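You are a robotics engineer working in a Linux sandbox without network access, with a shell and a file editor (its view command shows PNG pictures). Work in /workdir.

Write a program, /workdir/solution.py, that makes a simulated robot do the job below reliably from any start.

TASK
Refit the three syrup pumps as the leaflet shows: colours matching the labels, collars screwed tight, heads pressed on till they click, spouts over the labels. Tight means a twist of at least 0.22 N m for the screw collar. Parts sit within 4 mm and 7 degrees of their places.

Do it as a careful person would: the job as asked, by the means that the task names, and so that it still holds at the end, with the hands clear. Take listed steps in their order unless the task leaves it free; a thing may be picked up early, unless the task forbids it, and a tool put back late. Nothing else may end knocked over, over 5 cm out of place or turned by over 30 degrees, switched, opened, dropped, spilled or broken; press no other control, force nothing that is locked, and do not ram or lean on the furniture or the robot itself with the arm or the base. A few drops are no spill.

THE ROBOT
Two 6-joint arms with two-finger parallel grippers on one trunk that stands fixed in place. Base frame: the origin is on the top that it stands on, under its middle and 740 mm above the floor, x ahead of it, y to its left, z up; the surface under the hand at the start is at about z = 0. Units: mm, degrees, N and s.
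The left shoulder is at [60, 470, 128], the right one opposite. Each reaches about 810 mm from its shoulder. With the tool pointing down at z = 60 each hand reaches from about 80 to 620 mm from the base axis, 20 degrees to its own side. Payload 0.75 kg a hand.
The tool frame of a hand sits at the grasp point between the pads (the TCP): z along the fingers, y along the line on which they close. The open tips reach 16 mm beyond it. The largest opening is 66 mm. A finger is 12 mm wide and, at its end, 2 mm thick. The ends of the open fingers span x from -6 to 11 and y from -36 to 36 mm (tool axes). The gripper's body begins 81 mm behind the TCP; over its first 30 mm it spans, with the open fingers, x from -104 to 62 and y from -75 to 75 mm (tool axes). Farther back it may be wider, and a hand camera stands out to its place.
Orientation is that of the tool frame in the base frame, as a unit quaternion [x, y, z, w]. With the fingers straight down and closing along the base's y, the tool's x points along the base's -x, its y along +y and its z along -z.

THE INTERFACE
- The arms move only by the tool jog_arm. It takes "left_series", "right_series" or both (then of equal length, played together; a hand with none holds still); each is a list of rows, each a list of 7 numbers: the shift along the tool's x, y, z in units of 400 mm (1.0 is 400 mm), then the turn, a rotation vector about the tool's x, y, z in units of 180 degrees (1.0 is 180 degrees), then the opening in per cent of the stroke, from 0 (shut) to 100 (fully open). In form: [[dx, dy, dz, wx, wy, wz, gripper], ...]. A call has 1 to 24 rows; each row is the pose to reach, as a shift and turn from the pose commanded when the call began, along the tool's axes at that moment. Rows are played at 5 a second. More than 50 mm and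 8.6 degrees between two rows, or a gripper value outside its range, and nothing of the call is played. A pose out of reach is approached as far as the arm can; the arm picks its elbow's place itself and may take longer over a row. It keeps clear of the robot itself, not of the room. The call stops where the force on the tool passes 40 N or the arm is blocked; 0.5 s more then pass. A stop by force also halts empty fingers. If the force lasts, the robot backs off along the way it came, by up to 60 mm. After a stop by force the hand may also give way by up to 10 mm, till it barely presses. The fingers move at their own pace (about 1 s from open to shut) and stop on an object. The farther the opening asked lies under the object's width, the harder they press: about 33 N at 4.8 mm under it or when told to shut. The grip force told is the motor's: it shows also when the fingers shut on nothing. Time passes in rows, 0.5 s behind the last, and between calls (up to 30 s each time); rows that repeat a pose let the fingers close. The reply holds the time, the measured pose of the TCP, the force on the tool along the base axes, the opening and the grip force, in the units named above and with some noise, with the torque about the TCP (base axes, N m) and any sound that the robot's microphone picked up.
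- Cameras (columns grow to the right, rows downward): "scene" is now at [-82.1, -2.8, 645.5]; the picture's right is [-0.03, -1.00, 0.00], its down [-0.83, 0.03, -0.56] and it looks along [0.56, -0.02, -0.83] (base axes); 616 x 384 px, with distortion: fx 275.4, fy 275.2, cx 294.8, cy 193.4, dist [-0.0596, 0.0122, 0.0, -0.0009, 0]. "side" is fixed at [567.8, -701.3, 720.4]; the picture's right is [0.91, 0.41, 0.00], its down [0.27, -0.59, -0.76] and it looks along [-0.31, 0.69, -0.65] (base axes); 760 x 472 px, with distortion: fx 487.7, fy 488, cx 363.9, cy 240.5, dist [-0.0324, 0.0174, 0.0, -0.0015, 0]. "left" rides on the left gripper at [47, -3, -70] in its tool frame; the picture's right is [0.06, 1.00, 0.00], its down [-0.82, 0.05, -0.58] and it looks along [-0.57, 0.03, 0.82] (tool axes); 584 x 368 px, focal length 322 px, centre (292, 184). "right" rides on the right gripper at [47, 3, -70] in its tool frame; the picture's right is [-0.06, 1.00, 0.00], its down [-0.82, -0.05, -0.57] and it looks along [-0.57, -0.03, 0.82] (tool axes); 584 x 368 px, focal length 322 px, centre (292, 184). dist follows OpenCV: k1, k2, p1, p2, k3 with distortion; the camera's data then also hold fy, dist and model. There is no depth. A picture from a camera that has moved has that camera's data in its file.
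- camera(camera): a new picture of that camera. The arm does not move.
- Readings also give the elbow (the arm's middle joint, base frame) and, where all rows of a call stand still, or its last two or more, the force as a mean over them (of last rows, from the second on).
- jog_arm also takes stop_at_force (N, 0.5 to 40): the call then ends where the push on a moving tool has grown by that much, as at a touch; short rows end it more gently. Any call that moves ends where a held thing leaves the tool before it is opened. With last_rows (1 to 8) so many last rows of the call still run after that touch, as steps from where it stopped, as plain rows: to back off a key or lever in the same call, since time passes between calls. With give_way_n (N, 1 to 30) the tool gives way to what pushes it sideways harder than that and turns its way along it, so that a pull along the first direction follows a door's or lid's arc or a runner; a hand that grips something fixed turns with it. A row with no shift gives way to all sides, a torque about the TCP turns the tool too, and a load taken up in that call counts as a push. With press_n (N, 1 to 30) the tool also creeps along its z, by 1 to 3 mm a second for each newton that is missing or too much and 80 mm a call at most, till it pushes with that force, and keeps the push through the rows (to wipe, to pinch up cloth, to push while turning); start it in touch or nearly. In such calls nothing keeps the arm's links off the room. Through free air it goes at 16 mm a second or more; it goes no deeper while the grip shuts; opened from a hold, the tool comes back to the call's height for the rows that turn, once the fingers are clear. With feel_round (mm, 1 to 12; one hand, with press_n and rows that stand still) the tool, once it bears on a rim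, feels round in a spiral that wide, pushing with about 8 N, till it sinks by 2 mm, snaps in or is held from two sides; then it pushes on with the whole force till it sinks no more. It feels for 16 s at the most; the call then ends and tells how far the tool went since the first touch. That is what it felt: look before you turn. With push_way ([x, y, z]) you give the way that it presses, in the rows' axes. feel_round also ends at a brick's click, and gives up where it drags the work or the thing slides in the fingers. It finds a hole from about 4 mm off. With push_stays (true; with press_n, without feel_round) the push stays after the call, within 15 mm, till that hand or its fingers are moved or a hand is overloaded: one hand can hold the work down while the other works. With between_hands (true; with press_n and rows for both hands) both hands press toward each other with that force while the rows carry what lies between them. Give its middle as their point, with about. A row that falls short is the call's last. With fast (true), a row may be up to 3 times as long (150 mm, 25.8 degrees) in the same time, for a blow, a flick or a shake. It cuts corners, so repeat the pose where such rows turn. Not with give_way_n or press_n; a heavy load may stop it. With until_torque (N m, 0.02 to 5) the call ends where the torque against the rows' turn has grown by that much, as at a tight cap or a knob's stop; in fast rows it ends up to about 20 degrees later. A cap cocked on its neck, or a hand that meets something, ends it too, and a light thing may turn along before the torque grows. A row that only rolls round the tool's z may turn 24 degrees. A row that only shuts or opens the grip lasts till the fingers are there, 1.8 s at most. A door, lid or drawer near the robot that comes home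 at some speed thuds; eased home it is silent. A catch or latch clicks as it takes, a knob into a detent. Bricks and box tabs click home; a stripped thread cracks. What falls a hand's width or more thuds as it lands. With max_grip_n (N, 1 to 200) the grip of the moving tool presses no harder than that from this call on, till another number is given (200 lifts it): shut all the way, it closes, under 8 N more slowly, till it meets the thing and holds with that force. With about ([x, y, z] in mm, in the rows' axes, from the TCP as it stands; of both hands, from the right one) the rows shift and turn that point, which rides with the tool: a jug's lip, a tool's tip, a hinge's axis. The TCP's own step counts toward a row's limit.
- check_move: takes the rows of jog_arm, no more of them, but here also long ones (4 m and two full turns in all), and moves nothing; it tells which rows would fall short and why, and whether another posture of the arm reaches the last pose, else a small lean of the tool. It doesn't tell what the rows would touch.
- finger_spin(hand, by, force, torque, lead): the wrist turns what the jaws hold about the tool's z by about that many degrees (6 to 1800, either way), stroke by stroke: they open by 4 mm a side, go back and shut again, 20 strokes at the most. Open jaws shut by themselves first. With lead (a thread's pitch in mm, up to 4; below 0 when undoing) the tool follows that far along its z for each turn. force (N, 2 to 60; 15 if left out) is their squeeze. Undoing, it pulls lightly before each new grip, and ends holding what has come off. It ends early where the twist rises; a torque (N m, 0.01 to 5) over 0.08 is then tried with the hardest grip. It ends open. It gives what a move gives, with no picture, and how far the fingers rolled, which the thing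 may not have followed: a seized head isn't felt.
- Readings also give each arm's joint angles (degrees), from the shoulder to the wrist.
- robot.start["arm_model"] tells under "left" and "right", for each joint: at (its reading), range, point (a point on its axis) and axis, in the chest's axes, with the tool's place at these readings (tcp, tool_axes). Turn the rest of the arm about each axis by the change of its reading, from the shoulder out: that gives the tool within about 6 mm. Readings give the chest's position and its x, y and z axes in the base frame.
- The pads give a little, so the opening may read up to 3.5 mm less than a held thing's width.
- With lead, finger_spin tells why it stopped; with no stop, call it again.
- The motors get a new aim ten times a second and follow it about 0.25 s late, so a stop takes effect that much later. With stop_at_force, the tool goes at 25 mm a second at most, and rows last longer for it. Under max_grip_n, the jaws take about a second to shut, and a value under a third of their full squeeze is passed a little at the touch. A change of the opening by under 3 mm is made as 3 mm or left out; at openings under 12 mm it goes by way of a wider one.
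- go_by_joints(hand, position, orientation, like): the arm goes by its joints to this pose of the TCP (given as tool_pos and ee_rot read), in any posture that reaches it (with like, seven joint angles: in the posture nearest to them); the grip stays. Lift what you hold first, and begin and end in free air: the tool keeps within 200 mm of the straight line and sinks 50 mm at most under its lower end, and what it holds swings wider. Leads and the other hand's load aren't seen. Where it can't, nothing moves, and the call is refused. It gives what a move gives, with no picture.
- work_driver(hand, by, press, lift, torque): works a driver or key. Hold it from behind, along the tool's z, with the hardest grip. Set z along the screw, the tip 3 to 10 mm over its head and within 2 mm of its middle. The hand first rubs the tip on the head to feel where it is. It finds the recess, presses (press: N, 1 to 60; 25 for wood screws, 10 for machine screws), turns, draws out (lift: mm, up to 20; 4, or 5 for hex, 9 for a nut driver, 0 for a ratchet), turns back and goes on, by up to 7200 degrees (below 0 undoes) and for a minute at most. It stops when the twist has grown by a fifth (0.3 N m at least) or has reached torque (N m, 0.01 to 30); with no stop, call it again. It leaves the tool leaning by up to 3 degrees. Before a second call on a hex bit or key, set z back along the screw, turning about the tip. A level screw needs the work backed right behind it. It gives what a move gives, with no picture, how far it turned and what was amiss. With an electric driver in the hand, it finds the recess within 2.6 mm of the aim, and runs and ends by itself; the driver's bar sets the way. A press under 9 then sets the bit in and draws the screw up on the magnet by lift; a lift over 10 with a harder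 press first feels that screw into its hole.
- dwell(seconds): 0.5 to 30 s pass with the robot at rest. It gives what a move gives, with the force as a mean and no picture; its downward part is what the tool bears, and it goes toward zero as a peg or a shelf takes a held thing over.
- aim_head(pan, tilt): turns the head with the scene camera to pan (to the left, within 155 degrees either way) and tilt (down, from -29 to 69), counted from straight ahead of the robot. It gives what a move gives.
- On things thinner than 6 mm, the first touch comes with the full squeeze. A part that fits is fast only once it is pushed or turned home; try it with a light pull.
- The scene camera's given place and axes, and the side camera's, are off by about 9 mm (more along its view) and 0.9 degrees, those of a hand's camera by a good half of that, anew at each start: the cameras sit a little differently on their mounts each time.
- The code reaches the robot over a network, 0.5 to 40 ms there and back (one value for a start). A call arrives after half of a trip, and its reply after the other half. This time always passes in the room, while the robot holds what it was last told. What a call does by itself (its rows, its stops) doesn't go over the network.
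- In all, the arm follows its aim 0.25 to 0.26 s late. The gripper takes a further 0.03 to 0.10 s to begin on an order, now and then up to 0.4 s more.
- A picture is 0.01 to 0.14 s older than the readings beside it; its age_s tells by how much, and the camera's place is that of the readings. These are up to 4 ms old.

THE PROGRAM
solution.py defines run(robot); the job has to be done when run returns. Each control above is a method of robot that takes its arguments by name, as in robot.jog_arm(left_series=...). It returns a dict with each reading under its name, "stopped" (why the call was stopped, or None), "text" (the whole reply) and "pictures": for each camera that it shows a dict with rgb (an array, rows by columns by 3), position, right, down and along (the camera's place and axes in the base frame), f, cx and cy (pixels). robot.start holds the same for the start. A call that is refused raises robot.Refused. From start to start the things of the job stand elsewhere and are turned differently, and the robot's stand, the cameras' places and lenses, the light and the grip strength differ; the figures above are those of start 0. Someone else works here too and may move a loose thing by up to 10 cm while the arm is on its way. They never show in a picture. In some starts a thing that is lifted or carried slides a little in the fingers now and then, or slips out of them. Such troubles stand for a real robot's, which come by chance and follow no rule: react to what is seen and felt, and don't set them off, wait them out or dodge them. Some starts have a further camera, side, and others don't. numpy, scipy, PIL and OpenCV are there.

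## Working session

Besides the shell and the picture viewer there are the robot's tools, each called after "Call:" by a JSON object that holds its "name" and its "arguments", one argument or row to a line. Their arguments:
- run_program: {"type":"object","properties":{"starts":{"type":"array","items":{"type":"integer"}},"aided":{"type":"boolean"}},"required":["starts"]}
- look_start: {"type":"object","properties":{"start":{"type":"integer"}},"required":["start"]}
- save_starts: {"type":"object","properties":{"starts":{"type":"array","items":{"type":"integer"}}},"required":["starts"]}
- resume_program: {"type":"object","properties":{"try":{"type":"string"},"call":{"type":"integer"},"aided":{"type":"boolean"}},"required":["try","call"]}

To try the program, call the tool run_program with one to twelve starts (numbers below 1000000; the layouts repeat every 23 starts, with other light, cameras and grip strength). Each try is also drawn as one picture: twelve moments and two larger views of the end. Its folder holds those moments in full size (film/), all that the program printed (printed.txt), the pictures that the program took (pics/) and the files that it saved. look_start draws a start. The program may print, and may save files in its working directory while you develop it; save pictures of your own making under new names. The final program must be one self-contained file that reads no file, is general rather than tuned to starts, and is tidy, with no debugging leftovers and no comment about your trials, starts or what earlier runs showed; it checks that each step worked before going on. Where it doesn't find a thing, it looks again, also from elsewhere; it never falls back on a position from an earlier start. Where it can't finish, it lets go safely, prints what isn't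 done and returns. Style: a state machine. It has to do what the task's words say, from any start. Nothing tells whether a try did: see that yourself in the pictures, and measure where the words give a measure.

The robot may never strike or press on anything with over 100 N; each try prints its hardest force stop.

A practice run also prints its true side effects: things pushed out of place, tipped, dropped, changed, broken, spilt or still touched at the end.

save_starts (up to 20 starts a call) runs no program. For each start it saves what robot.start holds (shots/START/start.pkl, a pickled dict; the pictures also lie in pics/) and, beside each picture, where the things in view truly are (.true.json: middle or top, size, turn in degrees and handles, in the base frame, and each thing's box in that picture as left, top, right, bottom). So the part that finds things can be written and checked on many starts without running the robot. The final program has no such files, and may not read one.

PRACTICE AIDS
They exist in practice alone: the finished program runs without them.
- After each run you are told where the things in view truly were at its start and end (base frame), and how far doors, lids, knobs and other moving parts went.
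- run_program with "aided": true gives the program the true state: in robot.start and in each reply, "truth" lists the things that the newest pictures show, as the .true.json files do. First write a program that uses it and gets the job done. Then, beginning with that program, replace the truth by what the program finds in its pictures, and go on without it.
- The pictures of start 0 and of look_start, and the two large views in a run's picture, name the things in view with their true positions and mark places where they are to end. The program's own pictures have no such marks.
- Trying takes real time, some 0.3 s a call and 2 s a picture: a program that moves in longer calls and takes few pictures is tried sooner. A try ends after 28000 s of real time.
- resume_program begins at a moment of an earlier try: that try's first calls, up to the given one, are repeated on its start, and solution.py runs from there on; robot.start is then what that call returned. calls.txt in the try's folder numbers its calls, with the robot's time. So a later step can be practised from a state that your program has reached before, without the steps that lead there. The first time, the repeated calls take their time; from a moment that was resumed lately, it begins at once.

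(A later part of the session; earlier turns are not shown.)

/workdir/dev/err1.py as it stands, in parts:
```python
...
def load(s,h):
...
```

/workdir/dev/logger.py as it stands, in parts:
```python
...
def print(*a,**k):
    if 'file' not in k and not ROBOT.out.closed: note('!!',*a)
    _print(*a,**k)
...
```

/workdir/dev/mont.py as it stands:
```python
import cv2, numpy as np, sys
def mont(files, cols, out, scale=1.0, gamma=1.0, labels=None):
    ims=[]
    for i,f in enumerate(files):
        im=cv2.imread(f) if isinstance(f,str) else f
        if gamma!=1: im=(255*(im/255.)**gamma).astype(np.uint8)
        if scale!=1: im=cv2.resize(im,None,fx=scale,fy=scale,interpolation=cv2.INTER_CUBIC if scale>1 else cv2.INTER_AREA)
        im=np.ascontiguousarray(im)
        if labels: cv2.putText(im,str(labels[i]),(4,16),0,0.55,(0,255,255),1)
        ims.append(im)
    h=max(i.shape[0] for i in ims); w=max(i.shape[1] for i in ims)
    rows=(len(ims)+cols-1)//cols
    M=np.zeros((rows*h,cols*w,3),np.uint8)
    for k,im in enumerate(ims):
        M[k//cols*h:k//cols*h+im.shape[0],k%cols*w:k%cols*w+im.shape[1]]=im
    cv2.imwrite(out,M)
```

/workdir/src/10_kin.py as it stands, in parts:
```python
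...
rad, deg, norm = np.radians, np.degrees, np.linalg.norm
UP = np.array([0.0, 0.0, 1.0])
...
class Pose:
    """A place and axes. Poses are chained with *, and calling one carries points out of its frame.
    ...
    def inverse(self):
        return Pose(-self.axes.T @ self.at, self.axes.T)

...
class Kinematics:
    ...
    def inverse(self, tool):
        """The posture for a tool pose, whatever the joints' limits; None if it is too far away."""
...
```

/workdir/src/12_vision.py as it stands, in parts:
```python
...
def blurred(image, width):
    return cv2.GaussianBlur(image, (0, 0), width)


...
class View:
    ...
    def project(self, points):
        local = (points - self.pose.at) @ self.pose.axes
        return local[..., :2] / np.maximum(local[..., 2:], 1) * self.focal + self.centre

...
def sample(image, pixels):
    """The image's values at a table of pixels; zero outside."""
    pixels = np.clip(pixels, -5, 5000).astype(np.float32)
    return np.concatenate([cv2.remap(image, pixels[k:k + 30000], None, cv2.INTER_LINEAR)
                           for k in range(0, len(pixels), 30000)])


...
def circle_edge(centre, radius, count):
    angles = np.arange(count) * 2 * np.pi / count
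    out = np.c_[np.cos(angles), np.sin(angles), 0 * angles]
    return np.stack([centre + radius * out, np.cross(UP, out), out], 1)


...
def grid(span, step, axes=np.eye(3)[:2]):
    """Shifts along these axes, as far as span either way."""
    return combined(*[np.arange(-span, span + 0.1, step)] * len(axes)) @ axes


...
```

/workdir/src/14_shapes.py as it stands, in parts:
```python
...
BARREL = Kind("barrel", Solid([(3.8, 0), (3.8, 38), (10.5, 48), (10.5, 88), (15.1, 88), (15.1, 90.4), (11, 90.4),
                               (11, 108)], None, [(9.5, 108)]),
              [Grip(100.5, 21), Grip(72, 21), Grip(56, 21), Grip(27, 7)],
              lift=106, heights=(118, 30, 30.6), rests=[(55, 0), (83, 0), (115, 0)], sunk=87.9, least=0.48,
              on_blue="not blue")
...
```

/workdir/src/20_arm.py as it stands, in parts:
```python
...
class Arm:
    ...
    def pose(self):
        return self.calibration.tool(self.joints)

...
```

```bash
cd /workdir; cat src/14_shapes.py; cat dev/w8.py
```

```text
# ---------------------------------------------------------------- the shapes of things

COLOURS = ("orange", "green", "pink")
NECKS = {"orange": np.array([0, 90.0, 0]), "green": np.zeros(3), "pink": np.array([0, -90.0, 0])}
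STATION_HALF = np.array([50.5, 140.5])      # the labels are on its -x side
STATION_TOP = 101.0
DISC_RADIUS = 30.6
NECK_TOP = 118.0


def box_edges(half, height, count):
    """The rim of a level rectangle."""
    corners = [np.r_[half * sign, height] for sign in ([1, 1], [-1, 1], [-1, -1], [1, -1])]
    return np.vstack([line_edge(a, b, unit(a + b) * [1, 1, 0], count)
                      for a, b in zip(corners, corners[1:] + corners[:1])])


def station_shape(eye):
    discs = [(circle_edge(NECKS[c] + STATION_TOP * UP, DISC_RADIUS, 70), c) for c in COLOURS]
    return discs + [(box_edges(STATION_HALF, STATION_TOP, 25), None)]


def bare_station_shape(eye):
    """The station while its necks are still empty."""
    rims = [circle_edge(NECKS[c] + NECK_TOP * UP, radius, 30) for c in COLOURS for radius in (11.0, 16.1)]
    return station_shape(eye) + [(np.vstack(rims), None)]


def finger_shape(gap):
    """The outline of both fingers as the hand's camera sees it, in the tool frame."""
    lines = [((8.2, 1.06, 16), (13.25, 12.79, -10), (1, 0, 0.2), 25),
             ((6.5, -0.07, 15.25), (-2, -0.11, 15.22), (0, -1, 0), 10),
             ((-1.31, -0.17, 16), (-18.3, 4.53, -30), (0, -1, 0), 30)]
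    one = np.vstack([line_edge(*line) for line in lines])
    one[:, 0, 1] += gap / 2
    return lambda eye: [(np.vstack([one, one * [1, -1, 1]]), "dark")]


FINGER_HULL = np.array([[8.4, 0.6, 16.3], [-1.6, -0.4, 16.3], [22, 33, -55], [-28, 7, -55], [-28, 45, -55]])


def hide_fingers(view, tool, gap):
    for sign in (1, -1):
        view.hide(tool((FINGER_HULL + [0, gap / 2, 0]) * [1, sign, 1]))


class Solid:
    """The shape of a round part: its profile runs from the foot to the top as (radius, height), about its own z.
    Bores are further circles, a spout is made of rods (from, to, radius), and skin holds points all over it."""

    def __init__(self, profile, tone, bores=(), spout=(), ribbed=False, coils=None):
        self.radii, self.heights = np.array(profile, float).T
        self.tone, self.bores, self.spout, self.coils = tone, bores, spout, coils
        self.height, self.middle, self.lowest = self.heights[-1], self.heights[-1] / 2 * UP, 0.0
        slopes = np.arctan2(np.diff(self.radii), np.diff(self.heights))
        self.sharp = np.r_[True, (abs(np.diff(slopes)) > rad(40)) | ribbed, True]
        levels = np.union1d(self.heights, np.arange(self.heights[0], self.height, 10))
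        self.skin = np.vstack([circle_edge(z * UP, self.radii[abs(self.heights - z) < 0.1].max(
            initial=np.interp(z, self.heights, self.radii)), 8)[:, 0] for z in levels]
            + [np.linspace(a, b, 5) for a, b, _ in spout])

    def above(self, lowest, tone):
        """The same part where it shows only above some height."""
        shown = copy.copy(self)
        shown.lowest, shown.tone = lowest, tone
        return shown

    def spoutless(self):
        body = copy.copy(self)
        body.spout = ()
        return body

    def __call__(self, eye):
        corners = list(zip(self.radii, self.heights))
        edges = [circle_edge(z * UP, r, int(12 + 2.5 * r)) for r, z in itertools.compress(corners, self.sharp)]
        edges += [circle_edge(z * UP, r, int(12 + 2.5 * r)) for r, z in self.bores]
        for (r0, z0), (r1, z1) in zip(corners, corners[1:]):
            if z1 - z0 > 3:
                edges += flanks(eye, Pose(z0 * UP), r0, r1, z1 - z0)
        for a, b, radius in self.spout:
            edges += flanks(eye, pointing(a, b), radius, radius, norm(np.subtract(b, a)))
        edges = np.vstack(edges)
        edges = edges[edges[:, 0, 2] >= self.lowest]
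        near = edges[:, 0] + 0.5 * edges[:, 2]
        steps = np.arange(-70, 70, 0.7)
        ray = near[:, None] + unit(near - eye)[:, None] * steps[:, None]
        within = norm(ray[..., :2], axis=2) < np.interp(ray[..., 2], self.heights, self.radii, 0, 0)
        shown, inner = ~within[:, steps < -0.5].any(1), within[:, steps >= -0.5].any(1)
        return [(edges[shown & ~inner], self.tone), (edges[shown & inner], None)]


def pointing(a, b):
    """A frame at a with its z toward b, for points in the x-z plane."""
    return Pose(a, rot_y(np.arctan2(b[0] - a[0], b[2] - a[2])))


def flanks(eye, foot, r0, r1, length):
    """The two outline edges of a cone that rises along the z of foot."""
    eye = foot.inverse()(eye)
    cosine = (r0 + (r1 - r0) * eye[2] / length) / max(norm(eye[:2]), 1e-6)
    if abs(cosine) > 0.9:
        return []
    edges = []
    for sign in (1, -1):
        out = rot_z(np.arctan2(eye[1], eye[0]) + sign * np.arccos(cosine))[:, 0]
        edges.append(line_edge(foot(r0 * out), foot(r1 * out + length * UP), foot.axes @ out, int(length / 1.5) + 1))
    return edges


class Boxes:
    """The outline of a blue holder made of boxes, each given by two opposite corners."""

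    def __init__(self, *boxes):
        self.low, self.high = np.sort(np.array(boxes, float), 1).transpose(1, 0, 2)
        edges = []
        for low, high in zip(self.low, self.high):
            for axis, signs in itertools.product(range(3), itertools.product((-1, 1), repeat=2)):
                outward, along = np.insert(signs, axis, 0), np.eye(3)[axis] * (high - low) / 2
                middle = (low + high + outward * (high - low)) / 2
                edges.append(line_edge(middle - along, middle + along, unit(outward), int(norm(along) / 3)))
        self.edges = np.vstack(edges)

    def __call__(self, eye):
        edges = self.edges.copy()
        across = unit(np.cross(edges[:, 1], edges[:, 0] - eye))
        edges[:, 2] = across * np.sign(np.sum(across * edges[:, 2], 1, keepdims=True))
        rays = (edges[:, 0] + 0.5 * edges[:, 2] - eye)[:, None] + 1e-9
        crossings = np.sort([(self.low - eye) / rays, (self.high - eye) / rays], 0)
        return [(edges[(crossings[0].max(2) > crossings[1].min(2)).all(1)], "blue")]


PAD = np.array([3.2, 0.0, 11.0])        # the middle between the pads, in the tool frame


class Grip:
    """A round stretch of a part for the pads to close on: a frame with z along it, and the gap that it leaves."""

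    def __init__(self, height, width, aside=0.0):
        self.frame, self.width = Pose([aside, 0, height], rot_y(np.pi / 2 * bool(aside))), width


class Kind:
    """A sort of part.
    grips: the first is for fitting it, and the others are for picking it up after a fall.
    lift: how far it has to rise to be clear of its holder.
    heights: where over the table its foot meets the pump, where it is let go, and where it ends.
    rests: the tilts and spins at which it may come to rest on a level surface, or against something.
    sunk: up to what height it is hidden in a holder and on the pump.
    least: the likeness that it shows at the least.
    on_blue: the tone by which a colourless part stands out from its holder."""

    def __init__(self, name, shape, grips=(None,), lift=35.0, heights=(0, 0, 0), rests=(), sunk=0.0, least=0.43,
                 on_blue=None):
        self.name, self.shape, self.lift, self.least = name, shape, lift, least
        self.grip, *self.other_grips = grips
        self.entry, self.release, self.seat = heights
        self.rests = [self.resting(rot_y(rad(tilt)) @ rot_z(rad(spin))) for tilt, spin in rests]
        self.stored = shape.above(sunk, on_blue or shape.tone)
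        self.seated = shape.above(sunk, None if on_blue else shape.tone)

    def resting(self, axes):
        """Poses all round in which the part rests over the origin, as it does with these axes."""
        shape = self.shape
        at = -axes @ shape.middle * [1, 1, 0] - (shape.skin @ axes[2]).min() * UP
        count = int(norm(shape.skin - shape.middle, axis=1).max()) if shape.spout or abs(axes[2, 2]) < 0.9 else 1
        return [Pose(axes=rot_z(2 * np.pi * k / count)) * Pose(at, axes) for k in range(count)]


SPOUT = [((12, 0, 16.5), (41.7, 0, 15.5), 3.4), ((41.7, 0, 15.5), (48.5, 0, 9), 3.4)]
COILS = Solid([(7.0, z) for z in np.linspace(0.5, 39.5, 14)], None, ribbed=True)
NECK = Kind("neck", Solid([(16.1, STATION_TOP), (16.1, NECK_TOP)], None, [(11, NECK_TOP)]))
BARREL = Kind("barrel", Solid([(3.8, 0), (3.8, 38), (10.5, 48), (10.5, 88), (15.1, 88), (15.1, 90.4), (11, 90.4),
                               (11, 108)], None, [(9.5, 108)]),
              [Grip(100.5, 21), Grip(72, 21), Grip(56, 21), Grip(27, 7)],
              lift=106, heights=(118, 30, 30.6), rests=[(55, 0), (83, 0), (115, 0)], sunk=87.9, least=0.48,
              on_blue="not blue")
SPRING = Kind("spring", Solid([(7.5, 0.5), (7.5, 39.5)], "wire", coils=COILS), [Grip(32, 13.7), Grip(10, 13.7)],
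              lift=45, heights=(138, 118, 88), rests=[(0, 0), (90, 0)], least=0.35, on_blue="wire on blue")
PLUNGERS = {c: Kind(c + " plunger", Solid([(7.7, 0.6), (7.7, 9), (5.05, 9), (5.05, 49.4), (3.95, 52)], c, [(2.3, 52)]),
                    [Grip(43, 8.8), Grip(21, 8.8), Grip(5, 14.5)],
                    heights=(138, 128, 129), rests=[(0, 0), (60, 0), (94, 0), (125, 0)], sunk=9.5) for c in COLOURS}
COLLAR = Kind("collar", Solid([(20.6, 0), (20.6, 19.5), (15, 20.5), (13.6, 36)], "dark", [(6, 36), (17.5, 0)]),
              [Grip(30.5, 28.6), Grip(8, 40.3)],
              heights=(180, 115, 106), rests=[(0, 0), (90, 0), (112, 0), (180, 0)])
HEADS = {c: Kind(c + " head", Solid([(12.5, 0), (12.5, 18.4), (14.45, 22.4), (13, 24)], c, [(5.3, 0)], SPOUT),
                 [Grip(20, 27.3), Grip(5, 24), Grip(16, 6, aside=32)],
                 heights=(181, 177, 170), rests=[(0, 0), (84, 78), (84, -78), (180, 0)]) for c in COLOURS}

BARREL_TOP = BARREL.shape.above(93, None)


def spout_seen(view, kind, pose, least=0.3):
    """A standing head's pose, spun to where the view shows its spout; None if that doesn't show."""
    def score(pose):
        toned = sample(view.tone(kind.shape.tone) * view.clear, view.project(pose(core))[None]).mean()
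        return toned * by_grain(view, rod, pose, NO_SHIFT, 0.5)[0]

    def rod(eye):
        return [(np.vstack(flanks(eye, root, 3.4, 3.4, 26)), None)]

    root = pointing((16, 0, 16.4), SPOUT[0][1])
    core = root(np.arange(26)[:, None] * UP)
    best = max(turned(pose, 180, 2), key=score)
    note("spout", score(best))
    return best if score(best) > least else None


def coil_in_barrel(view, barrel):
    """How much of a seated spring's top coil shows as a light line through the barrel's mouth, from 0 to 1."""
    eye, shares = barrel.inverse()(view.pose.at), [0.0]
    for height, shift in itertools.product(range(95, 99), grid(2, 0.5)):
        coil = circle_edge(height * UP + shift, 6.8, 60)
        rays = eye - coil[:, 0]
        at_mouth = coil[:, 0] + rays * (BARREL.shape.height - height) / rays[:, 2:]
        coil = coil[norm(at_mouth[:, :2], axis=1) < 7.5]
        if len(coil) >= 20:
            points = barrel(coil[:, 0] + np.multiply.outer((-0.8, 0, 0.8), coil[:, 2]))
            inner, on, outer = sample(view.light, view.project(points))
            shares.append(np.mean(on > np.maximum(inner, outer)))
    return max(shares)


class Holder:
    """The stand or the board: its shape, and its slots with the kinds that each may hold."""

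    def __init__(self, name, shape, slots):
        self.name, self.shape, self.slots = name, shape, slots
        self.top = shape.high[:, 2].max()
        self.kinds = {kind for _, kind in slots}


STAND = Holder("stand", Boxes([(-95, -42, 0), (95, 42, 6)], [(-94.5, -21.5, 88.5), (94.5, 21.5, 100)],
                              [(87, -20, 0), (93, 20, 90)], [(-87, -20, 0), (-93, 20, 90)]),
               [((x, 0, 12), BARREL) for x in (-60, 0, 60)])
BOARD = Holder("board", Boxes([(-95, -55, 0), (95, 55, 13)]),
               [((x, y, 13 if kind is SPRING else 5), kind)
                for x in (-60, 0, 60) for y in (-30, 30) for kind in (SPRING, *PLUNGERS.values())])
from lib import *
D=pickle.load(open('coil3.pkl','rb'))
class Vw(View):
    def __init__(s,d): s.pose=Pose(*d['cam']); s.focal=d['focal']; s.centre=d['centre']; s.light=d['light']
ims=[]
sel=[d for d in D if 15<d['slant']<27]
for p in (0,1):
    S=sorted([(coil_in_barrel(Vw(d),Pose(*d['barrel'])),i) for i,d in enumerate(sel) if d['pos']==p],reverse=not p)[:16]
    for s,i in S:
        d=sel[i]; im=d['rgb'][15:85,15:85,::-1].astype(float); im=(255*np.clip(im/np.quantile(im[20:50,20:50],.9),0,1)**.7).astype('u1'); im=cv2.resize(im,(190,190),interpolation=cv2.INTER_CUBIC)
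        cv2.putText(im,'%d %.2f %d'%(p,s,d['slant']),(3,14),0,.5,(0,0,255)); ims.append(im)
mont(ims,8,'m1.png')
```

```bash
cd /workdir; cat src/10_kin.py src/12_vision.py
```

```text
"""Refit three syrup pumps: first the barrels, then the springs, the plungers, the collars and the heads.

The arms' readings are some degrees off, so each arm begins by calibrating itself on the station with its camera.
Things are found by laying their known outlines over the pictures. The job itself is the state machine Refit, at the
end of this file:

    prepare -> choose -> approach -> pick -> carry -> insert -> release -> check -> choose ... -> finish

    search                           finds a part for choose, if none is known
    present, take_over, set_down     get a fallen or awkward part into a grasp that suits carry
    screw, press_top, turn_spout     follow check, if it finds that a collar or a head needs them
    recover, give_up                 follow a step that has failed, and too many such steps

Lengths are in mm and forces in N. Angles are in radians, or in degrees where they stand as plain numbers.
"""
import copy
import itertools

import cv2
import numpy as np
from scipy.optimize import least_squares
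from scipy.spatial.distance import cdist
from scipy.spatial.transform import Rotation

rad, deg, norm = np.radians, np.degrees, np.linalg.norm
UP = np.array([0.0, 0.0, 1.0])


def first(pair):
    return pair[0]


def best_of(choices, cost):
    """The least cost and its choice; (inf, None) if there is no finite one."""
    return min([(np.inf, None)] + [(cost(choice), choice) for choice in choices], key=first)


def combined(*ranges):
    """A table of all combinations of values from these ranges."""
    return np.array(list(itertools.product(*ranges)))


def summed(costs):
    """The sum of costs that are worked out one by one, up to the first infinite one."""
    total = 0.0
    for cost in costs:
        total += cost
        if total == np.inf:
            break
    return total


# ---------------------------------------------------------------- geometry and kinematics

def rot_z(angle):
    c, s = np.cos(angle), np.sin(angle)
    return np.array([[c, -s, 0], [s, c, 0], [0, 0, 1]])


def rot_y(angle):
    c, s = np.cos(angle), np.sin(angle)
    return np.array([[c, 0, s], [0, 1, 0], [-s, 0, c]])


def rot_of(vector):
    return cv2.Rodrigues(np.array(vector, float))[0]


def vec_of(matrix):
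    return Rotation.from_matrix(matrix).as_rotvec()


def unit(vectors):
    return vectors / np.maximum(norm(vectors, axis=-1, keepdims=True), 1e-9)


def square_to(way):
    """Two directions that are square to a way and to each other."""
    return np.linalg.svd(way[None])[2][1:]


def wrap(angle):
    return (angle + np.pi) % (2 * np.pi) - np.pi


def bearing(way):
    return np.arctan2(way[1], way[0])


def tool_down(yaw, tilt=0.0):
    """Tool axes with the camera facing along yaw and the fingers leaning that way by tilt."""
    return rot_z(yaw) @ rot_y(np.pi - tilt)


class Pose:
    """A place and axes. Poses are chained with *, and calling one carries points out of its frame.
    A twist is a shift and a rotation vector, in one array of six."""

    def __init__(self, at=(0, 0, 0), axes=np.eye(3)):
        self.at, self.axes = np.array(at, float), axes

    def __mul__(self, other):
        return Pose(self(other.at), self.axes @ other.axes)

    def __call__(self, points):
        return self.at + np.asarray(points) @ self.axes.T

    def inverse(self):
        return Pose(-self.axes.T @ self.at, self.axes.T)

    def moved(self, twist):
        """Shifted and turned about its own origin, along the outer axes."""
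        return Pose(self.at + twist[:3], rot_of(twist[3:]) @ self.axes)

    def twist_to(self, other):
        return np.r_[other.at - self.at, vec_of(other.axes @ self.axes.T)]


def raised(pose, height):
    return Pose(pose.at + height * UP, pose.axes)


def grounded(pose):
    return Pose(pose.at * [1, 1, 0], pose.axes)


def backed(tool, length):
    return tool * Pose([0, 0, -length])


def spun(pose, angle):
    return pose * Pose(axes=rot_z(angle))


UPPER_ARM = np.array([59.55, 0.0, 300.0])
CROOK = np.arctan2(UPPER_ARM[0], UPPER_ARM[2])
FOREARM = 300.0
HAND = 199.8
JOINTS = [0, 1, 3, 4, 5, 6]     # of the seven readings, those that move


class Kinematics:
    """Closed-form model of one arm, with the wrist bent the usual way. A posture q holds its six joint angles."""

    def __init__(self, start, side):
        model = start["arm_model"][side]
        self.shoulder = np.array(model["point"][1]) + np.round(start["chest position"])
        mirror = np.sign(model["axis"][0][2])
        self.signs = np.array([mirror, 1, 1, mirror, 1, mirror])
        self.limits = rad(np.array(model["range"])[JOINTS])
        self.limits[2, 0] = CROOK
        self.limits[4, 0] = rad(12)
        self.limits[5] = rad([-172, 172])

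    def frames(self, q):
        """TCP, tool axes, and a point on each joint's axis with that axis."""
        q = q * self.signs
        r1 = rot_z(q[0])
        r2 = r1 @ rot_y(q[1])
        r3 = r2 @ rot_y(q[2])
        r4 = r3 @ rot_z(q[3])
        tool = r4 @ rot_y(q[4]) @ rot_z(q[5])
        elbow = self.shoulder + r2 @ UPPER_ARM
        wrist = elbow + r3[:, 2] * FOREARM
        points = np.array([self.shoulder, self.shoulder, elbow, wrist, wrist, wrist])
        axes = np.array([UP, r1[:, 1], r1[:, 1], r3[:, 2], r4[:, 1], tool[:, 2]])
        return wrist + tool[:, 2] * HAND, tool, points, axes * self.signs[:, None]

    def forward(self, q):
        return Pose(*self.frames(q)[:2])

    def jacobian(self, q, point=np.zeros(3)):
        tcp, tool, points, axes = self.frames(q)
        return np.vstack([np.cross(axes, tcp + tool @ point - points).T, axes.T])

    def inverse(self, tool):
        """The posture for a tool pose, whatever the joints' limits; None if it is too far away."""
        wrist, upper = tool.at - tool.axes[:, 2] * HAND - self.shoulder, norm(UPPER_ARM)
        cosine = (wrist @ wrist - upper ** 2 - FOREARM ** 2) / (2 * upper * FOREARM)
        if abs(cosine) > 1:
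            return None
        bend = np.arccos(cosine)
        swing = bearing(wrist)
        lift = (np.arctan2(norm(wrist[:2]), wrist[2]) - CROOK
                - np.arctan2(FOREARM * np.sin(bend), upper + FOREARM * cosine))
        m = (rot_z(swing) @ rot_y(lift + bend + CROOK)).T @ tool.axes
        return self.signs * [swing, lift, bend + CROOK, np.arctan2(m[1, 2], m[0, 2]),
                             np.arccos(np.clip(m[2, 2], -1, 1)), np.arctan2(m[2, 1], -m[2, 0])]

    def margin(self, q):
        """How far a posture is from the nearest joint limit."""
        return min((q - self.limits[:, 0]).min(), (self.limits[:, 1] - q).min())


# ---------------------------------------------------------------- pictures, and fitting shapes to them

def camera_pose(picture):
    axes = np.array([picture["right"], picture["down"], picture["along"]]).T
    return Pose(picture["position"], Rotation.from_matrix(axes).as_matrix())


def ramp(value, low, high):
    return np.clip((value - low) / (high - low), 0, 1)


def blurred(image, width):
    return cv2.GaussianBlur(image, (0, 0), width)


# hue, its tolerance and the least saturation, once the table has been made grey
HUES = {"orange": (23, 15, 0.62), "pink": (-18, 19, 0.28), "green": (130, 28, 0.30), "blue": (215, 28, 0.24)}
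DISC = cv2.getStructuringElement(cv2.MORPH_ELLIPSE, (5, 5))


class View:
    """A picture, balanced on the table's colour, with the pose of its camera and a mask of what is clear to see.
    That of a hand's camera also has its arm and the tool's pose."""

    def __init__(self, picture, arm=None):
        self.reported = self.pose = camera_pose(picture)
        self.arm, self.tool = arm, None
        self.focal = np.array([picture["f"], picture.get("fy", picture["f"])])
        self.centre = np.array([picture["cx"], picture["cy"]]) - 0.5
        rgb = np.ascontiguousarray(picture["rgb"])
        if picture.get("dist") is not None:
            lens = np.vstack([np.c_[np.diag(self.focal), self.centre], [0, 0, 1]])
            rgb = cv2.undistort(rgb, lens, np.array(picture["dist"], float))
        self.develop(rgb)

    def develop(self, rgb):
        self.rgb = rgb
        image = blurred(rgb.astype(np.float32), 0.7)
        some = image[::4, ::4].reshape(-1, 3) + 1
        level = some.mean(1)
        pale = (np.ptp(some, axis=1) < 0.4 * level) & (level > np.median(level)) & (some.max(1) < 245)
        pale = some[pale] if pale.sum() > 50 else some
        image /= np.median(pale / pale.mean(1, keepdims=True), 0) * np.median(pale.mean(1))
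        self.shade = np.sqrt(image + 0.03)
        self.light = image.mean(2)
        red, green, blue = np.moveaxis(image, 2, 0) / (self.light + 0.08)
        self.chroma = (2 * red - green - blue) / 6 ** 0.5 + 1j * (green - blue) / 2 ** 0.5
        self.clear = np.ones_like(self.light)
        self.tones, self.grains = {}, {}

    def tone(self, name):
        """How much each pixel looks like the named material, from 0 to 1."""
        if name not in self.tones:
            self.tones[name] = self.toned(name).astype(np.float32)
        return self.tones[name]

    def toned(self, name):
        if name == "dark":
            return ramp(np.log(self.light + 0.02), np.log(0.75), np.log(0.15))
        if name == "dark lines":
            dips = blurred(self.shade.mean(2), 2.5) - self.shade.mean(2)
            return dips / np.sqrt(blurred(dips ** 2, 4) + 0.02 ** 2)
        if name == "wire":
            ridges = blurred(abs(cv2.Laplacian(blurred(self.shade.mean(2), 0.7), -1)), 1.2)
            ridged = ramp(ridges / (self.noise(ridges) + 5e-4), 1.7, 3.2)
            return cv2.dilate(cv2.erode(ridged, DISC, iterations=2), DISC)
        if name == "wire on blue":
            return (self.tone("wire") + self.tone("not blue")) / 2
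        if name == "not blue":
            return 1 - self.tone("blue")
        hue, tolerance, least = HUES[name]
        off = abs(np.angle(self.chroma * np.exp(-1j * rad(hue)), deg=True))
        return ramp(off, tolerance + 4, tolerance - 4) * ramp(abs(self.chroma), 0.6 * least, 1.15 * least)

    def noise(self, values):
        """For each pixel, the median of these values over the pixels that are about as light."""
        bands = np.searchsorted(np.quantile(self.light, (0.1, 0.3, 0.5, 0.7)), self.light)
        medians = np.array([np.median(values[bands == k]) if (bands == k).any() else 0 for k in range(5)])
        return blurred(medians[bands], 3)

    def grain(self, blur):
        """Each pixel's gradient with its angle doubled, of a length near 1 where it stands out of the noise."""
        if blur not in self.grains:
            right, down = (cv2.Sobel(self.shade, -1, *way) for way in ((1, 0), (0, 1)))
            squares = right ** 2 - down ** 2, 2 * right * down, right ** 2 + down ** 2
            squares = np.dstack([np.sum(square, 2) for square in squares])
            floor = (5 * self.noise(squares[..., 2]) + 1e-3) / (1 + blur) ** 2
            squares = blurred(squares, blur) if blur else squares
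            self.grains[blur] = (squares[..., :2] / (squares[..., 2] + floor)[..., None]).astype(np.float32)
        return self.grains[blur]

    def project(self, points):
        local = (points - self.pose.at) @ self.pose.axes
        return local[..., :2] / np.maximum(local[..., 2:], 1) * self.focal + self.centre

    def hide(self, points):
        """Leave out of account what lies behind the convex body with these corners."""
        points = points[(points - self.pose.at) @ self.pose.axes[:, 2] > 5]
        if len(points) > 2:
            cv2.fillConvexPoly(self.clear, cv2.convexHull(np.round(self.project(points)).astype(np.int32)), 0)

    def hide_balls(self, balls):
        depths = (balls[:, :3] - self.pose.at) @ self.pose.axes[:, 2]
        for ball, depth in zip(balls, depths):
            if depth > 2 * ball[3]:
                centre = np.round(self.project(ball[:3])).astype(int).tolist()
                cv2.circle(self.clear, centre, int(ball[3] * self.focal[0] / depth), 0, -1)

    def showing(self, points):
        """Which of these points are in the picture and not hidden."""
        return sample(self.clear, self.project(points)[:, None])[:, 0] > 0.5

    def fork(self):
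        """A copy in which more can be hidden."""
        view = copy.copy(self)
        view.clear = self.clear.copy()
        return view


def sample(image, pixels):
    """The image's values at a table of pixels; zero outside."""
    pixels = np.clip(pixels, -5, 5000).astype(np.float32)
    return np.concatenate([cv2.remap(image, pixels[k:k + 30000], None, cv2.INTER_LINEAR)
                           for k in range(0, len(pixels), 30000)])


# Edges are arrays of (point, tangent, outward direction). A shape is called with the place of the eye in its own
# frame, and returns the edges that show from there, in groups, each with the tone that lies inside it or with None.

def circle_edge(centre, radius, count):
    angles = np.arange(count) * 2 * np.pi / count
    out = np.c_[np.cos(angles), np.sin(angles), 0 * angles]
    return np.stack([centre + radius * out, np.cross(UP, out), out], 1)


def line_edge(a, b, outward, count):
    a, b = np.array(a, float), np.array(b, float)
    points = a + (b - a) * (np.arange(count)[:, None] + 1) / (count + 1)
    return np.stack(np.broadcast_arrays(points, unit(b - a), outward), 1)


def match_edges(view, pose, edges, tone, reach):
    """For each edge point in view: the point, its pixel as found, the normal there, and whether it was found."""
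    points = pose(edges[:, 0])
    at = view.project(points)
    seen = sample(view.clear, at[:, None])[:, 0] > 0.99 if len(at) else np.zeros(0, bool)
    edges, points, at = edges[seen], points[seen], at[seen]
    if not len(at):
        return edges[:, 0], at, at, np.zeros(0, bool)
    along, out = (view.project(points + 0.1 * edges[:, k] @ pose.axes.T) - at for k in (1, 2))
    across = unit(along)[:, ::-1] * [1, -1]
    across *= np.where(np.sum(across * out, 1) < 0, -1, 1)[:, None]
    steps = np.arange(-reach - 2, reach + 2.1, 0.5)
    strip = at[:, None] + across[:, None] * steps[:, None]
    shade = sample(view.shade, strip)
    slope = norm(shade[:, 4:-2] - shade[:, 2:-4], axis=2)
    before, middle, after = slope[:, :-2], slope[:, 1:-1], slope[:, 2:]
    clear = sample(view.clear, strip)
    worth = middle * (middle >= after) * (middle > before) * (np.minimum(clear[:, :-8], clear[:, 8:]) > 0.99)
    worth *= middle > 0.025
    if tone:
        values = sample(view.tone(tone), strip)
        contrast = values[:, :-8] - values[:, 8:]
        worth = np.sqrt(worth) * contrast * (contrast > 0.15)
    offsets = steps[4:-4]
    rows, best = np.arange(len(at)), np.argmax(worth * np.exp(-(offsets / reach) ** 2), 1)
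    a, b, c = before[rows, best], middle[rows, best], after[rows, best]
    shift = offsets[best] + 0.5 * np.clip(0.5 * (a - c) / np.minimum(a - 2 * b + c, -1e-9), -1, 1)
    return edges[:, 0], at + across * shift[:, None], across, worth[rows, best] > 0


def freedom(shift, turn, axes=np.eye(3), pivot=np.zeros(3)):
    """How far a pose may be off, as a matrix of twists: spreads along and about the given axes (mm, degrees).
    It turns about the pivot, which is given from its origin."""
    spread = np.kron(np.eye(2), axes) * np.r_[np.ones(3) * shift, rad(np.ones(3) * turn)]
    spread[:3, 3:] = np.cross(pivot, spread[3:, 3:].T).T
    return spread


class Fit:
    """The pose at which a shape's edges lie on those of the views; quality is the share that do, of those shown."""

    def __init__(self, views, shape, guess, spread, reaches=(8, 5, 3, 2, 2)):
        x = np.zeros(6)
        for reach in reaches:
            pose = guess.moved(spread @ x)
            matches = [(view, *match_edges(view, pose, edges, tone, reach))
                       for view in views for edges, tone in shape(pose.inverse()(view.pose.at))
                       if tone or reach < 6]
            for _ in range(4):
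                miss, jac = self.misses(matches, guess.moved(spread @ x))
                jac = jac @ spread
                weighted = jac.T / (1 + (miss / max(reach / 4, 0.6)) ** 2)
                firmness = weighted @ jac + np.eye(6)
                x -= np.linalg.solve(firmness, weighted @ miss + x)
        self.pose = guess.moved(spread @ x)
        self.covariance = spread @ np.linalg.inv(firmness) @ spread.T
        self.count = int(np.sum(abs(self.misses(matches, self.pose)[0]) < 1))
        self.shown = sum(len(match[1]) for match in matches)
        self.quality = self.count / max(self.shown, 1)

    @staticmethod
    def misses(matches, pose):
        """How many pixels each edge point lies off its match, and how that changes with a twist of the pose."""
        misses, jacs = [np.zeros(0)], [np.zeros((0, 6))]
        for view, points, pixels, across, found in matches:
            points, across = pose(points[found]), across[found]
            local = (points - view.pose.at) @ view.pose.axes
            pull = across * view.focal / local[:, 2:]
            pull = np.c_[pull, -np.sum(pull * local[:, :2], 1) / local[:, 2]] @ view.pose.axes.T
            misses.append(np.sum((view.project(points) - pixels[found]) * across, 1))
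            jacs.append(np.c_[pull, np.cross(points - pose.at, pull)])
        return np.concatenate(misses), np.vstack(jacs)


NO_SHIFT = np.zeros((1, 3))


def grid(span, step, axes=np.eye(3)[:2]):
    """Shifts along these axes, as far as span either way."""
    return combined(*[np.arange(-span, span + 0.1, step)] * len(axes)) @ axes


def turned(pose, span, step):
    """The pose spun in steps, as far as span either way."""
    return [spun(pose, angle) for angle in rad(np.arange(-span, span + 0.1, step))]


def by_tone(view, shape, pose, shifts, margin=None):
    """For each shift: how much more of its tone the shape has a margin inside its outline than outside."""
    margin = max(margin or 0.8 * norm(shifts[1] - shifts[0]), 1.5 * norm(pose.at - view.pose.at) / view.focal[0])
    score, seen, count = np.zeros(len(shifts)), np.zeros(len(shifts)), 0
    for edges, tone in shape(pose.inverse()(view.pose.at)):
        if tone and len(edges):
            edges = edges[::1 + len(edges) // 60]
            inner, outer = (view.project(pose(edges[:, 0] + way * edges[:, 2]) + shifts[:, None])
                            for way in (-margin, margin))
            clear = sample(view.clear, inner) * sample(view.clear, outer)
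            score += np.sum((sample(view.tone(tone), inner) - sample(view.tone(tone), outer)) * clear, 1)
            seen += clear.sum(1)
            count += len(edges)
    return score / np.maximum(seen, 0.7 * count + 1e-6)


def by_grain(view, shape, pose, shifts, slack=0.0):
    """For each shift: how well the picture's edges run along those of the shape, give or take a slack in mm."""
    edges = np.vstack([edges for edges, _ in shape(pose.inverse()(view.pose.at))])
    edges = edges[::1 + len(edges) // 80] if slack else edges
    points = pose(edges[:, 0])
    right, down = unit(view.project(points + 0.1 * edges[:, 1] @ pose.axes.T) - view.project(points)).T
    pixels = view.project(points + shifts[:, None])
    clear = sample(view.clear, pixels)
    grain = view.grain(round(2 * slack * view.focal[0] / norm(pose.at - view.pose.at)) / 2)
    along = np.sum(sample(grain, pixels) * np.c_[down ** 2 - right ** 2, -2 * right * down], 2)
    return np.sum(along * clear, 1) / np.maximum(clear.sum(1), (0.7 if slack else 0.5) * len(edges))


def by_coils(view, shape, pose, shifts):
    """For each shift: how well the wire of a spring lies on thin dark lines, at the best of its spins."""
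    turns = np.arange(0, 10, 1 / 15)
    wire = np.c_[6.7 * np.cos(2 * np.pi * turns), 6.7 * np.sin(2 * np.pi * turns),
                 np.interp(turns, (0, 1, 9, 10), (0.65, 1.95, 38.05, 39.35))]
    return 1.3 * np.max([sample(view.tone("dark lines"), view.project(guess(wire) + shifts[:, None])).mean(1)
                         for guess in turned(pose, 157.5, 45)], 0)


def scan(view, shape, guesses, shifts, cue=by_tone, tolls=0.0):
    """The best score and pose of a shape among the guesses, shifted; 1 is perfect. Tolls tip the choice."""
    scores = np.array([cue(view, shape, pose, shifts) for pose in guesses])
    guess, shift = np.unravel_index(np.argmax(scores - tolls), scores.shape)
    return scores[guess, shift], Pose(guesses[guess].at + shifts[shift], guesses[guess].axes)


WORK_AREA = np.stack(np.meshgrid(np.arange(-90.0, 600, 3), np.arange(-570.0, 571, 3), 0.0), -1)[:, :, 0]


def peaks(view, tone, height, radius, count):
    """The likeliest places on the table of patches with this tone and radius, at this height."""
    image = sample(view.tone(tone) * view.clear, view.project(WORK_AREA + height * UP))
    response = blurred(image, radius / 6) - blurred(image, radius / 2)
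    tops = (response > 0.12) & (response == cv2.dilate(response, np.ones((int(radius / 3) * 2 + 1,) * 2)))
    return WORK_AREA[tops][np.argsort(-response[tops])[:count]]
```

```bash
cd /workdir/dev; cat lib.py | head -60; cat > w9.py <<'EOF'
from lib import *
D=pickle.load(open('coil3.pkl','rb'))
print(D[0].keys(), len(D))
class Vw(View):
    def __init__(s,d): s.pose=Pose(*d['cam']); s.focal=d['focal']; s.centre=d['centre']; s.light=d['light']
def sc(view, barrel, mode, blur=0, w=0.8, least=20, hs=range(95,99), span=2):
    light = blurred(view.light, blur) if blur else view.light
    eye, shares = barrel.inverse()(view.pose.at), [0.0]
    for height, shift in itertools.product(hs, grid(span, 0.5)):
        coil = circle_edge(height * UP + shift, 6.8, 60)
        rays = eye - coil[:, 0]
        at_mouth = coil[:, 0] + rays * (BARREL.shape.height - height) / rays[:, 2:]
        coil = coil[norm(at_mouth[:, :2], axis=1) < 7.5]
        if len(coil) >= least:
            points = barrel(coil[:, 0] + np.multiply.outer((-w, 0, w), coil[:, 2]))
            inner, on, outer = sample(light, view.project(points))
            if mode=='share': shares.append(np.mean(on > np.maximum(inner, outer)))
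            elif mode=='t':
                d=on-(inner+outer)/2
                shares.append(d.mean()/(d.std()+1e-6))
            elif mode=='t2':
                a,b=on-inner,on-outer
                shares.append(min(a.mean()/(a.std()+1e-6), b.mean()/(b.std()+1e-6)))
            elif mode=='rel':
                shares.append(min(np.median(on-inner),np.median(on-outer))/(np.median(on)+0.02))
            elif mode=='z':
                shares.append((np.mean(on > np.maximum(inner, outer))-0.3)*np.sqrt(len(coil)))
            elif mode=='abs':
                shares.append(min(np.median(on-inner),np.median(on-outer)))
    return max(shares)
sel=[d for d in D if 15<d['slant']<27]
for mode,kw in [('share',{}),('share',dict(blur=.6)),('share',dict(least=26)),('z',{}),('t',{}),('t2',{}),('rel',{}),('abs',{}),('t2',dict(w=1.1)),('share',dict(w=1.1)),('rel',dict(w=1.1))]:
    r=np.array([(d['pos'],sc(Vw(d),Pose(*d['barrel']),mode,**kw)) for d in sel])
    p,n=np.sort(r[r[:,0]==1,1]),np.sort(r[r[:,0]==0,1])
    print(mode,kw,len(p),len(n),'pos',np.round(p[[0,1,2,4,8,12,len(p)//2]],3),'neg',np.round(n[[-1,-2,-3,-5,-9,len(n)//2]],3), 'miss at max neg',(p<=n[-1]).sum(), 'at 3rd', (p<=n[-3]).sum())
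EOF
python3 w9.py
```

```text
import glob,pickle,json,sys,time,os,re
for _f in sorted(glob.glob('/workdir/src/*.py')): exec(open(_f).read())
from mont import mont
np.set_printoptions(precision=2,suppress=True,linewidth=200)
def note(*a): print(*['%.2f'%x if isinstance(x,(float,np.floating)) else x for x in a])
def enter(*a): pass
def held_log(*a): pass
KINDS={k.name:k for k in (BARREL,SPRING,COLLAR,*PLUNGERS.values(),*HEADS.values())}
def draw(view,items,scale=1.0,gamma=0.7):
    im=(255*(view.rgb[:,:,::-1]/255.)**gamma).astype('u1'); im=cv2.resize(im,None,fx=scale,fy=scale,interpolation=cv2.INTER_CUBIC)
    for shape,pose in items:
        for e,t in shape(pose.inverse()(view.pose.at)):
            if len(e):
                for u in view.project(pose(e[:,0])): cv2.circle(im,tuple(np.clip(np.round((u+.5)*scale-.5),-9,9000).astype(int).tolist()),int(scale>2.5),(0,0,255) if t else (0,255,255),-1)
    return im
def crop(im,view,p,scale,w=150,h=None):
    h=h or w; u=((view.project(np.array(p,float))+.5)*scale).astype(int)
    im=cv2.copyMakeBorder(im,h,h,w,w,cv2.BORDER_CONSTANT); u=np.clip(u,0,[im.shape[1]-2*w,im.shape[0]-2*h])
    return im[u[1]:u[1]+2*h,u[0]:u[0]+2*w]
def folder(run):
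    run=str(run); return sorted(glob.glob('/workdir/runs/'+(run if '_' in run else '%03d_*'%int(run))))[0]
def load_views(run,tag=None,ns=None,kind=None):
    out=[]; F=folder(run)
    files=sorted(glob.glob(F+'/pics/*.png'),key=lambda f:int(os.path.basename(f).split('_')[0]))
    files=files[len(files)-sum(e[1]=='camera' for e in pickle.load(open(F+'/log.pkl','rb'))):]
    for d in pickle.load(open(F+'/views.pkl','rb')):
        if tag is not None and d['tag'] not in tag.split(): continue
        if ns is not None and d['n'] not in ns: continue
        if kind is not None and not (d['job'] and kind in d['job'][0]): continue
        f=files[d['pic']-1]; assert d['side'] in f
        at,ax=d['pose']; v=View(dict(rgb=cv2.imread(f)[:,:,::-1],position=at,right=ax[:,0],down=ax[:,1],along=ax[:,2],f=d['focal'][0],cx=d['centre'][0]+.5,cy=d['centre'][1]+.5))
        v.gap=d['gap']; v.n=d['n']; v.tag=d['tag']; v.side=d['side']; v.job=d['job']; v.kind=KINDS[d['job'][0]] if d['job'] else None; v.run=os.path.basename(F)
        for k in('tool','held','station','thing'): setattr(v,k,d[k] and Pose(*d[k]))
        for sg in(1,-1): v.hide(v.tool((FINGER_HULL+[0,v.gap/2,0])*[1,sg,1]))
        out.append(v)
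    return out
def seat_of(v,h): return v.station*Pose(NECKS[v.job[1]]+h*UP,rot_z(np.pi))
def plot(x,ys,lo,hi,title='',w=250,h=160,xt=5,yt=.2):
    im=np.full((h,w,3),255,'u1'); X=lambda v:((v-x[0])/(x[-1]-x[0])*(w-1)).astype(int); Y=lambda v:((hi-np.array(v))/(hi-lo)*(h-1)).astype(int)
    for t in np.arange(np.ceil(x[0]/xt)*xt,x[-1],xt): im[:,X(t)]=120 if abs(t)<1e-6 else 225
    for t in np.arange(np.ceil(lo/yt)*yt,hi,yt): im[min(Y(t),h-1)]=120 if abs(t)<1e-6 else 225
    for y,c in zip(ys,[(200,0,0),(0,0,220),(0,150,0),(0,150,200),(150,0,150)]*9): cv2.polylines(im,[np.c_[X(x),Y(y)].astype(np.int32)],False,c)
    cv2.putText(im,title,(3,13),0,.45,(0,0,0)); im[-1]=im[:,-1]=0
    return im
def load_log(run): return {e[0]:e for e in pickle.load(open(folder(run)+'/log.pkl','rb'))}
class FakeRobot:
    class Refused(Exception): pass
    def __init__(s,k=0): s.start=pickle.load(open(f'/workdir/shots/{k}/start.pkl','rb'))
NAMED={}
for _k in(NECK,BARREL,SPRING,COLLAR,*PLUNGERS.values(),*HEADS.values()):
    NAMED[_k.name]=_k
    for _a in('shape','stored','seated'): NAMED[_k.name+'.'+_a]=getattr(_k,_a)
NAMED.update(stand=STAND,board=BOARD)
class _U(pickle.Unpickler):
    def persistent_load(s,p): return FakeRobot() if p=='ROBOT' else None if p=='NONE' else NAMED[p[2:]] if p[0]=='N' else globals()[p[2:]]
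def load_state(run,n):
    F=folder(run); n=max(k for k in(int(re.findall(r'state(\d+)',f)[0]) for f in glob.glob(F+'/state*.pkl')) if k<=n)
    m=_U(open(F+f'/state{n}.pkl','rb')).load()
    for a in m.cell.arms: a.lens=View(m.cell.robot.start['pictures'][a.side])
    return m
dict_keys(['pos', 'slant', 'barrel', 'cam', 'focal', 'centre', 'light', 'rgb', 'run', 'n']) 365
share {} 147 73 pos [0.43 0.54 0.55 0.58 0.6  0.61 0.73] neg [0.62 0.6  0.59 0.52 0.47 0.36] miss at max neg 16 at 3rd 7
share {'blur': 0.6} 147 73 pos [0.36 0.48 0.5  0.54 0.55 0.59 0.72] neg [0.61 0.48 0.48 0.47 0.44 0.31] miss at max neg 26 at 3rd 2
share {'least': 26} 147 73 pos [0.43 0.54 0.55 0.58 0.6  0.61 0.73] neg [0.59 0.59 0.52 0.5  0.44 0.33] miss at max neg 7 at 3rd 1
z {} 147 73 pos [0.78 1.25 1.41 1.46 1.62 1.72 2.37] neg [1.52 1.52 1.46 1.1  0.9  0.3 ] miss at max neg 5 at 3rd 5
t {} 147 73 pos [0.69 0.69 0.7  0.76 0.82 0.89 1.22] neg [0.89 0.81 0.8  0.76 0.65 0.36] miss at max neg 12 at 3rd 7
t2 {} 147 73 pos [0.03 0.09 0.09 0.27 0.32 0.41 0.79] neg [0.34 0.22 0.2  0.14 0.   0.  ] miss at max neg 11 at 3rd 4
rel {} 147 73 pos [0.   0.07 0.07 0.08 0.1  0.11 0.2 ] neg [0.11 0.1  0.09 0.06 0.04 0.  ] miss at max neg 12 at 3rd 7
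abs {} 147 73 pos [0.   0.01 0.01 0.01 0.01 0.01 0.02] neg [0.01 0.01 0.01 0.   0.   0.  ] miss at max neg 4 at 3rd 1
t2 {'w': 1.1} 147 73 pos [0.   0.   0.   0.08 0.17 0.23 0.78] neg [0.19 0.12 0.1  0.   0.   0.  ] miss at max neg 9 at 3rd 8
share {'w': 1.1} 147 73 pos [0.4  0.48 0.5  0.52 0.54 0.58 0.76] neg [0.6  0.52 0.52 0.5  0.48 0.32] miss at max neg 18 at 3rd 8
rel {'w': 1.1} 147 73 pos [0.   0.04 0.04 0.07 0.09 0.11 0.22] neg [0.11 0.07 0.07 0.06 0.03 0.  ] miss at max neg 13 at 3rd 4
```

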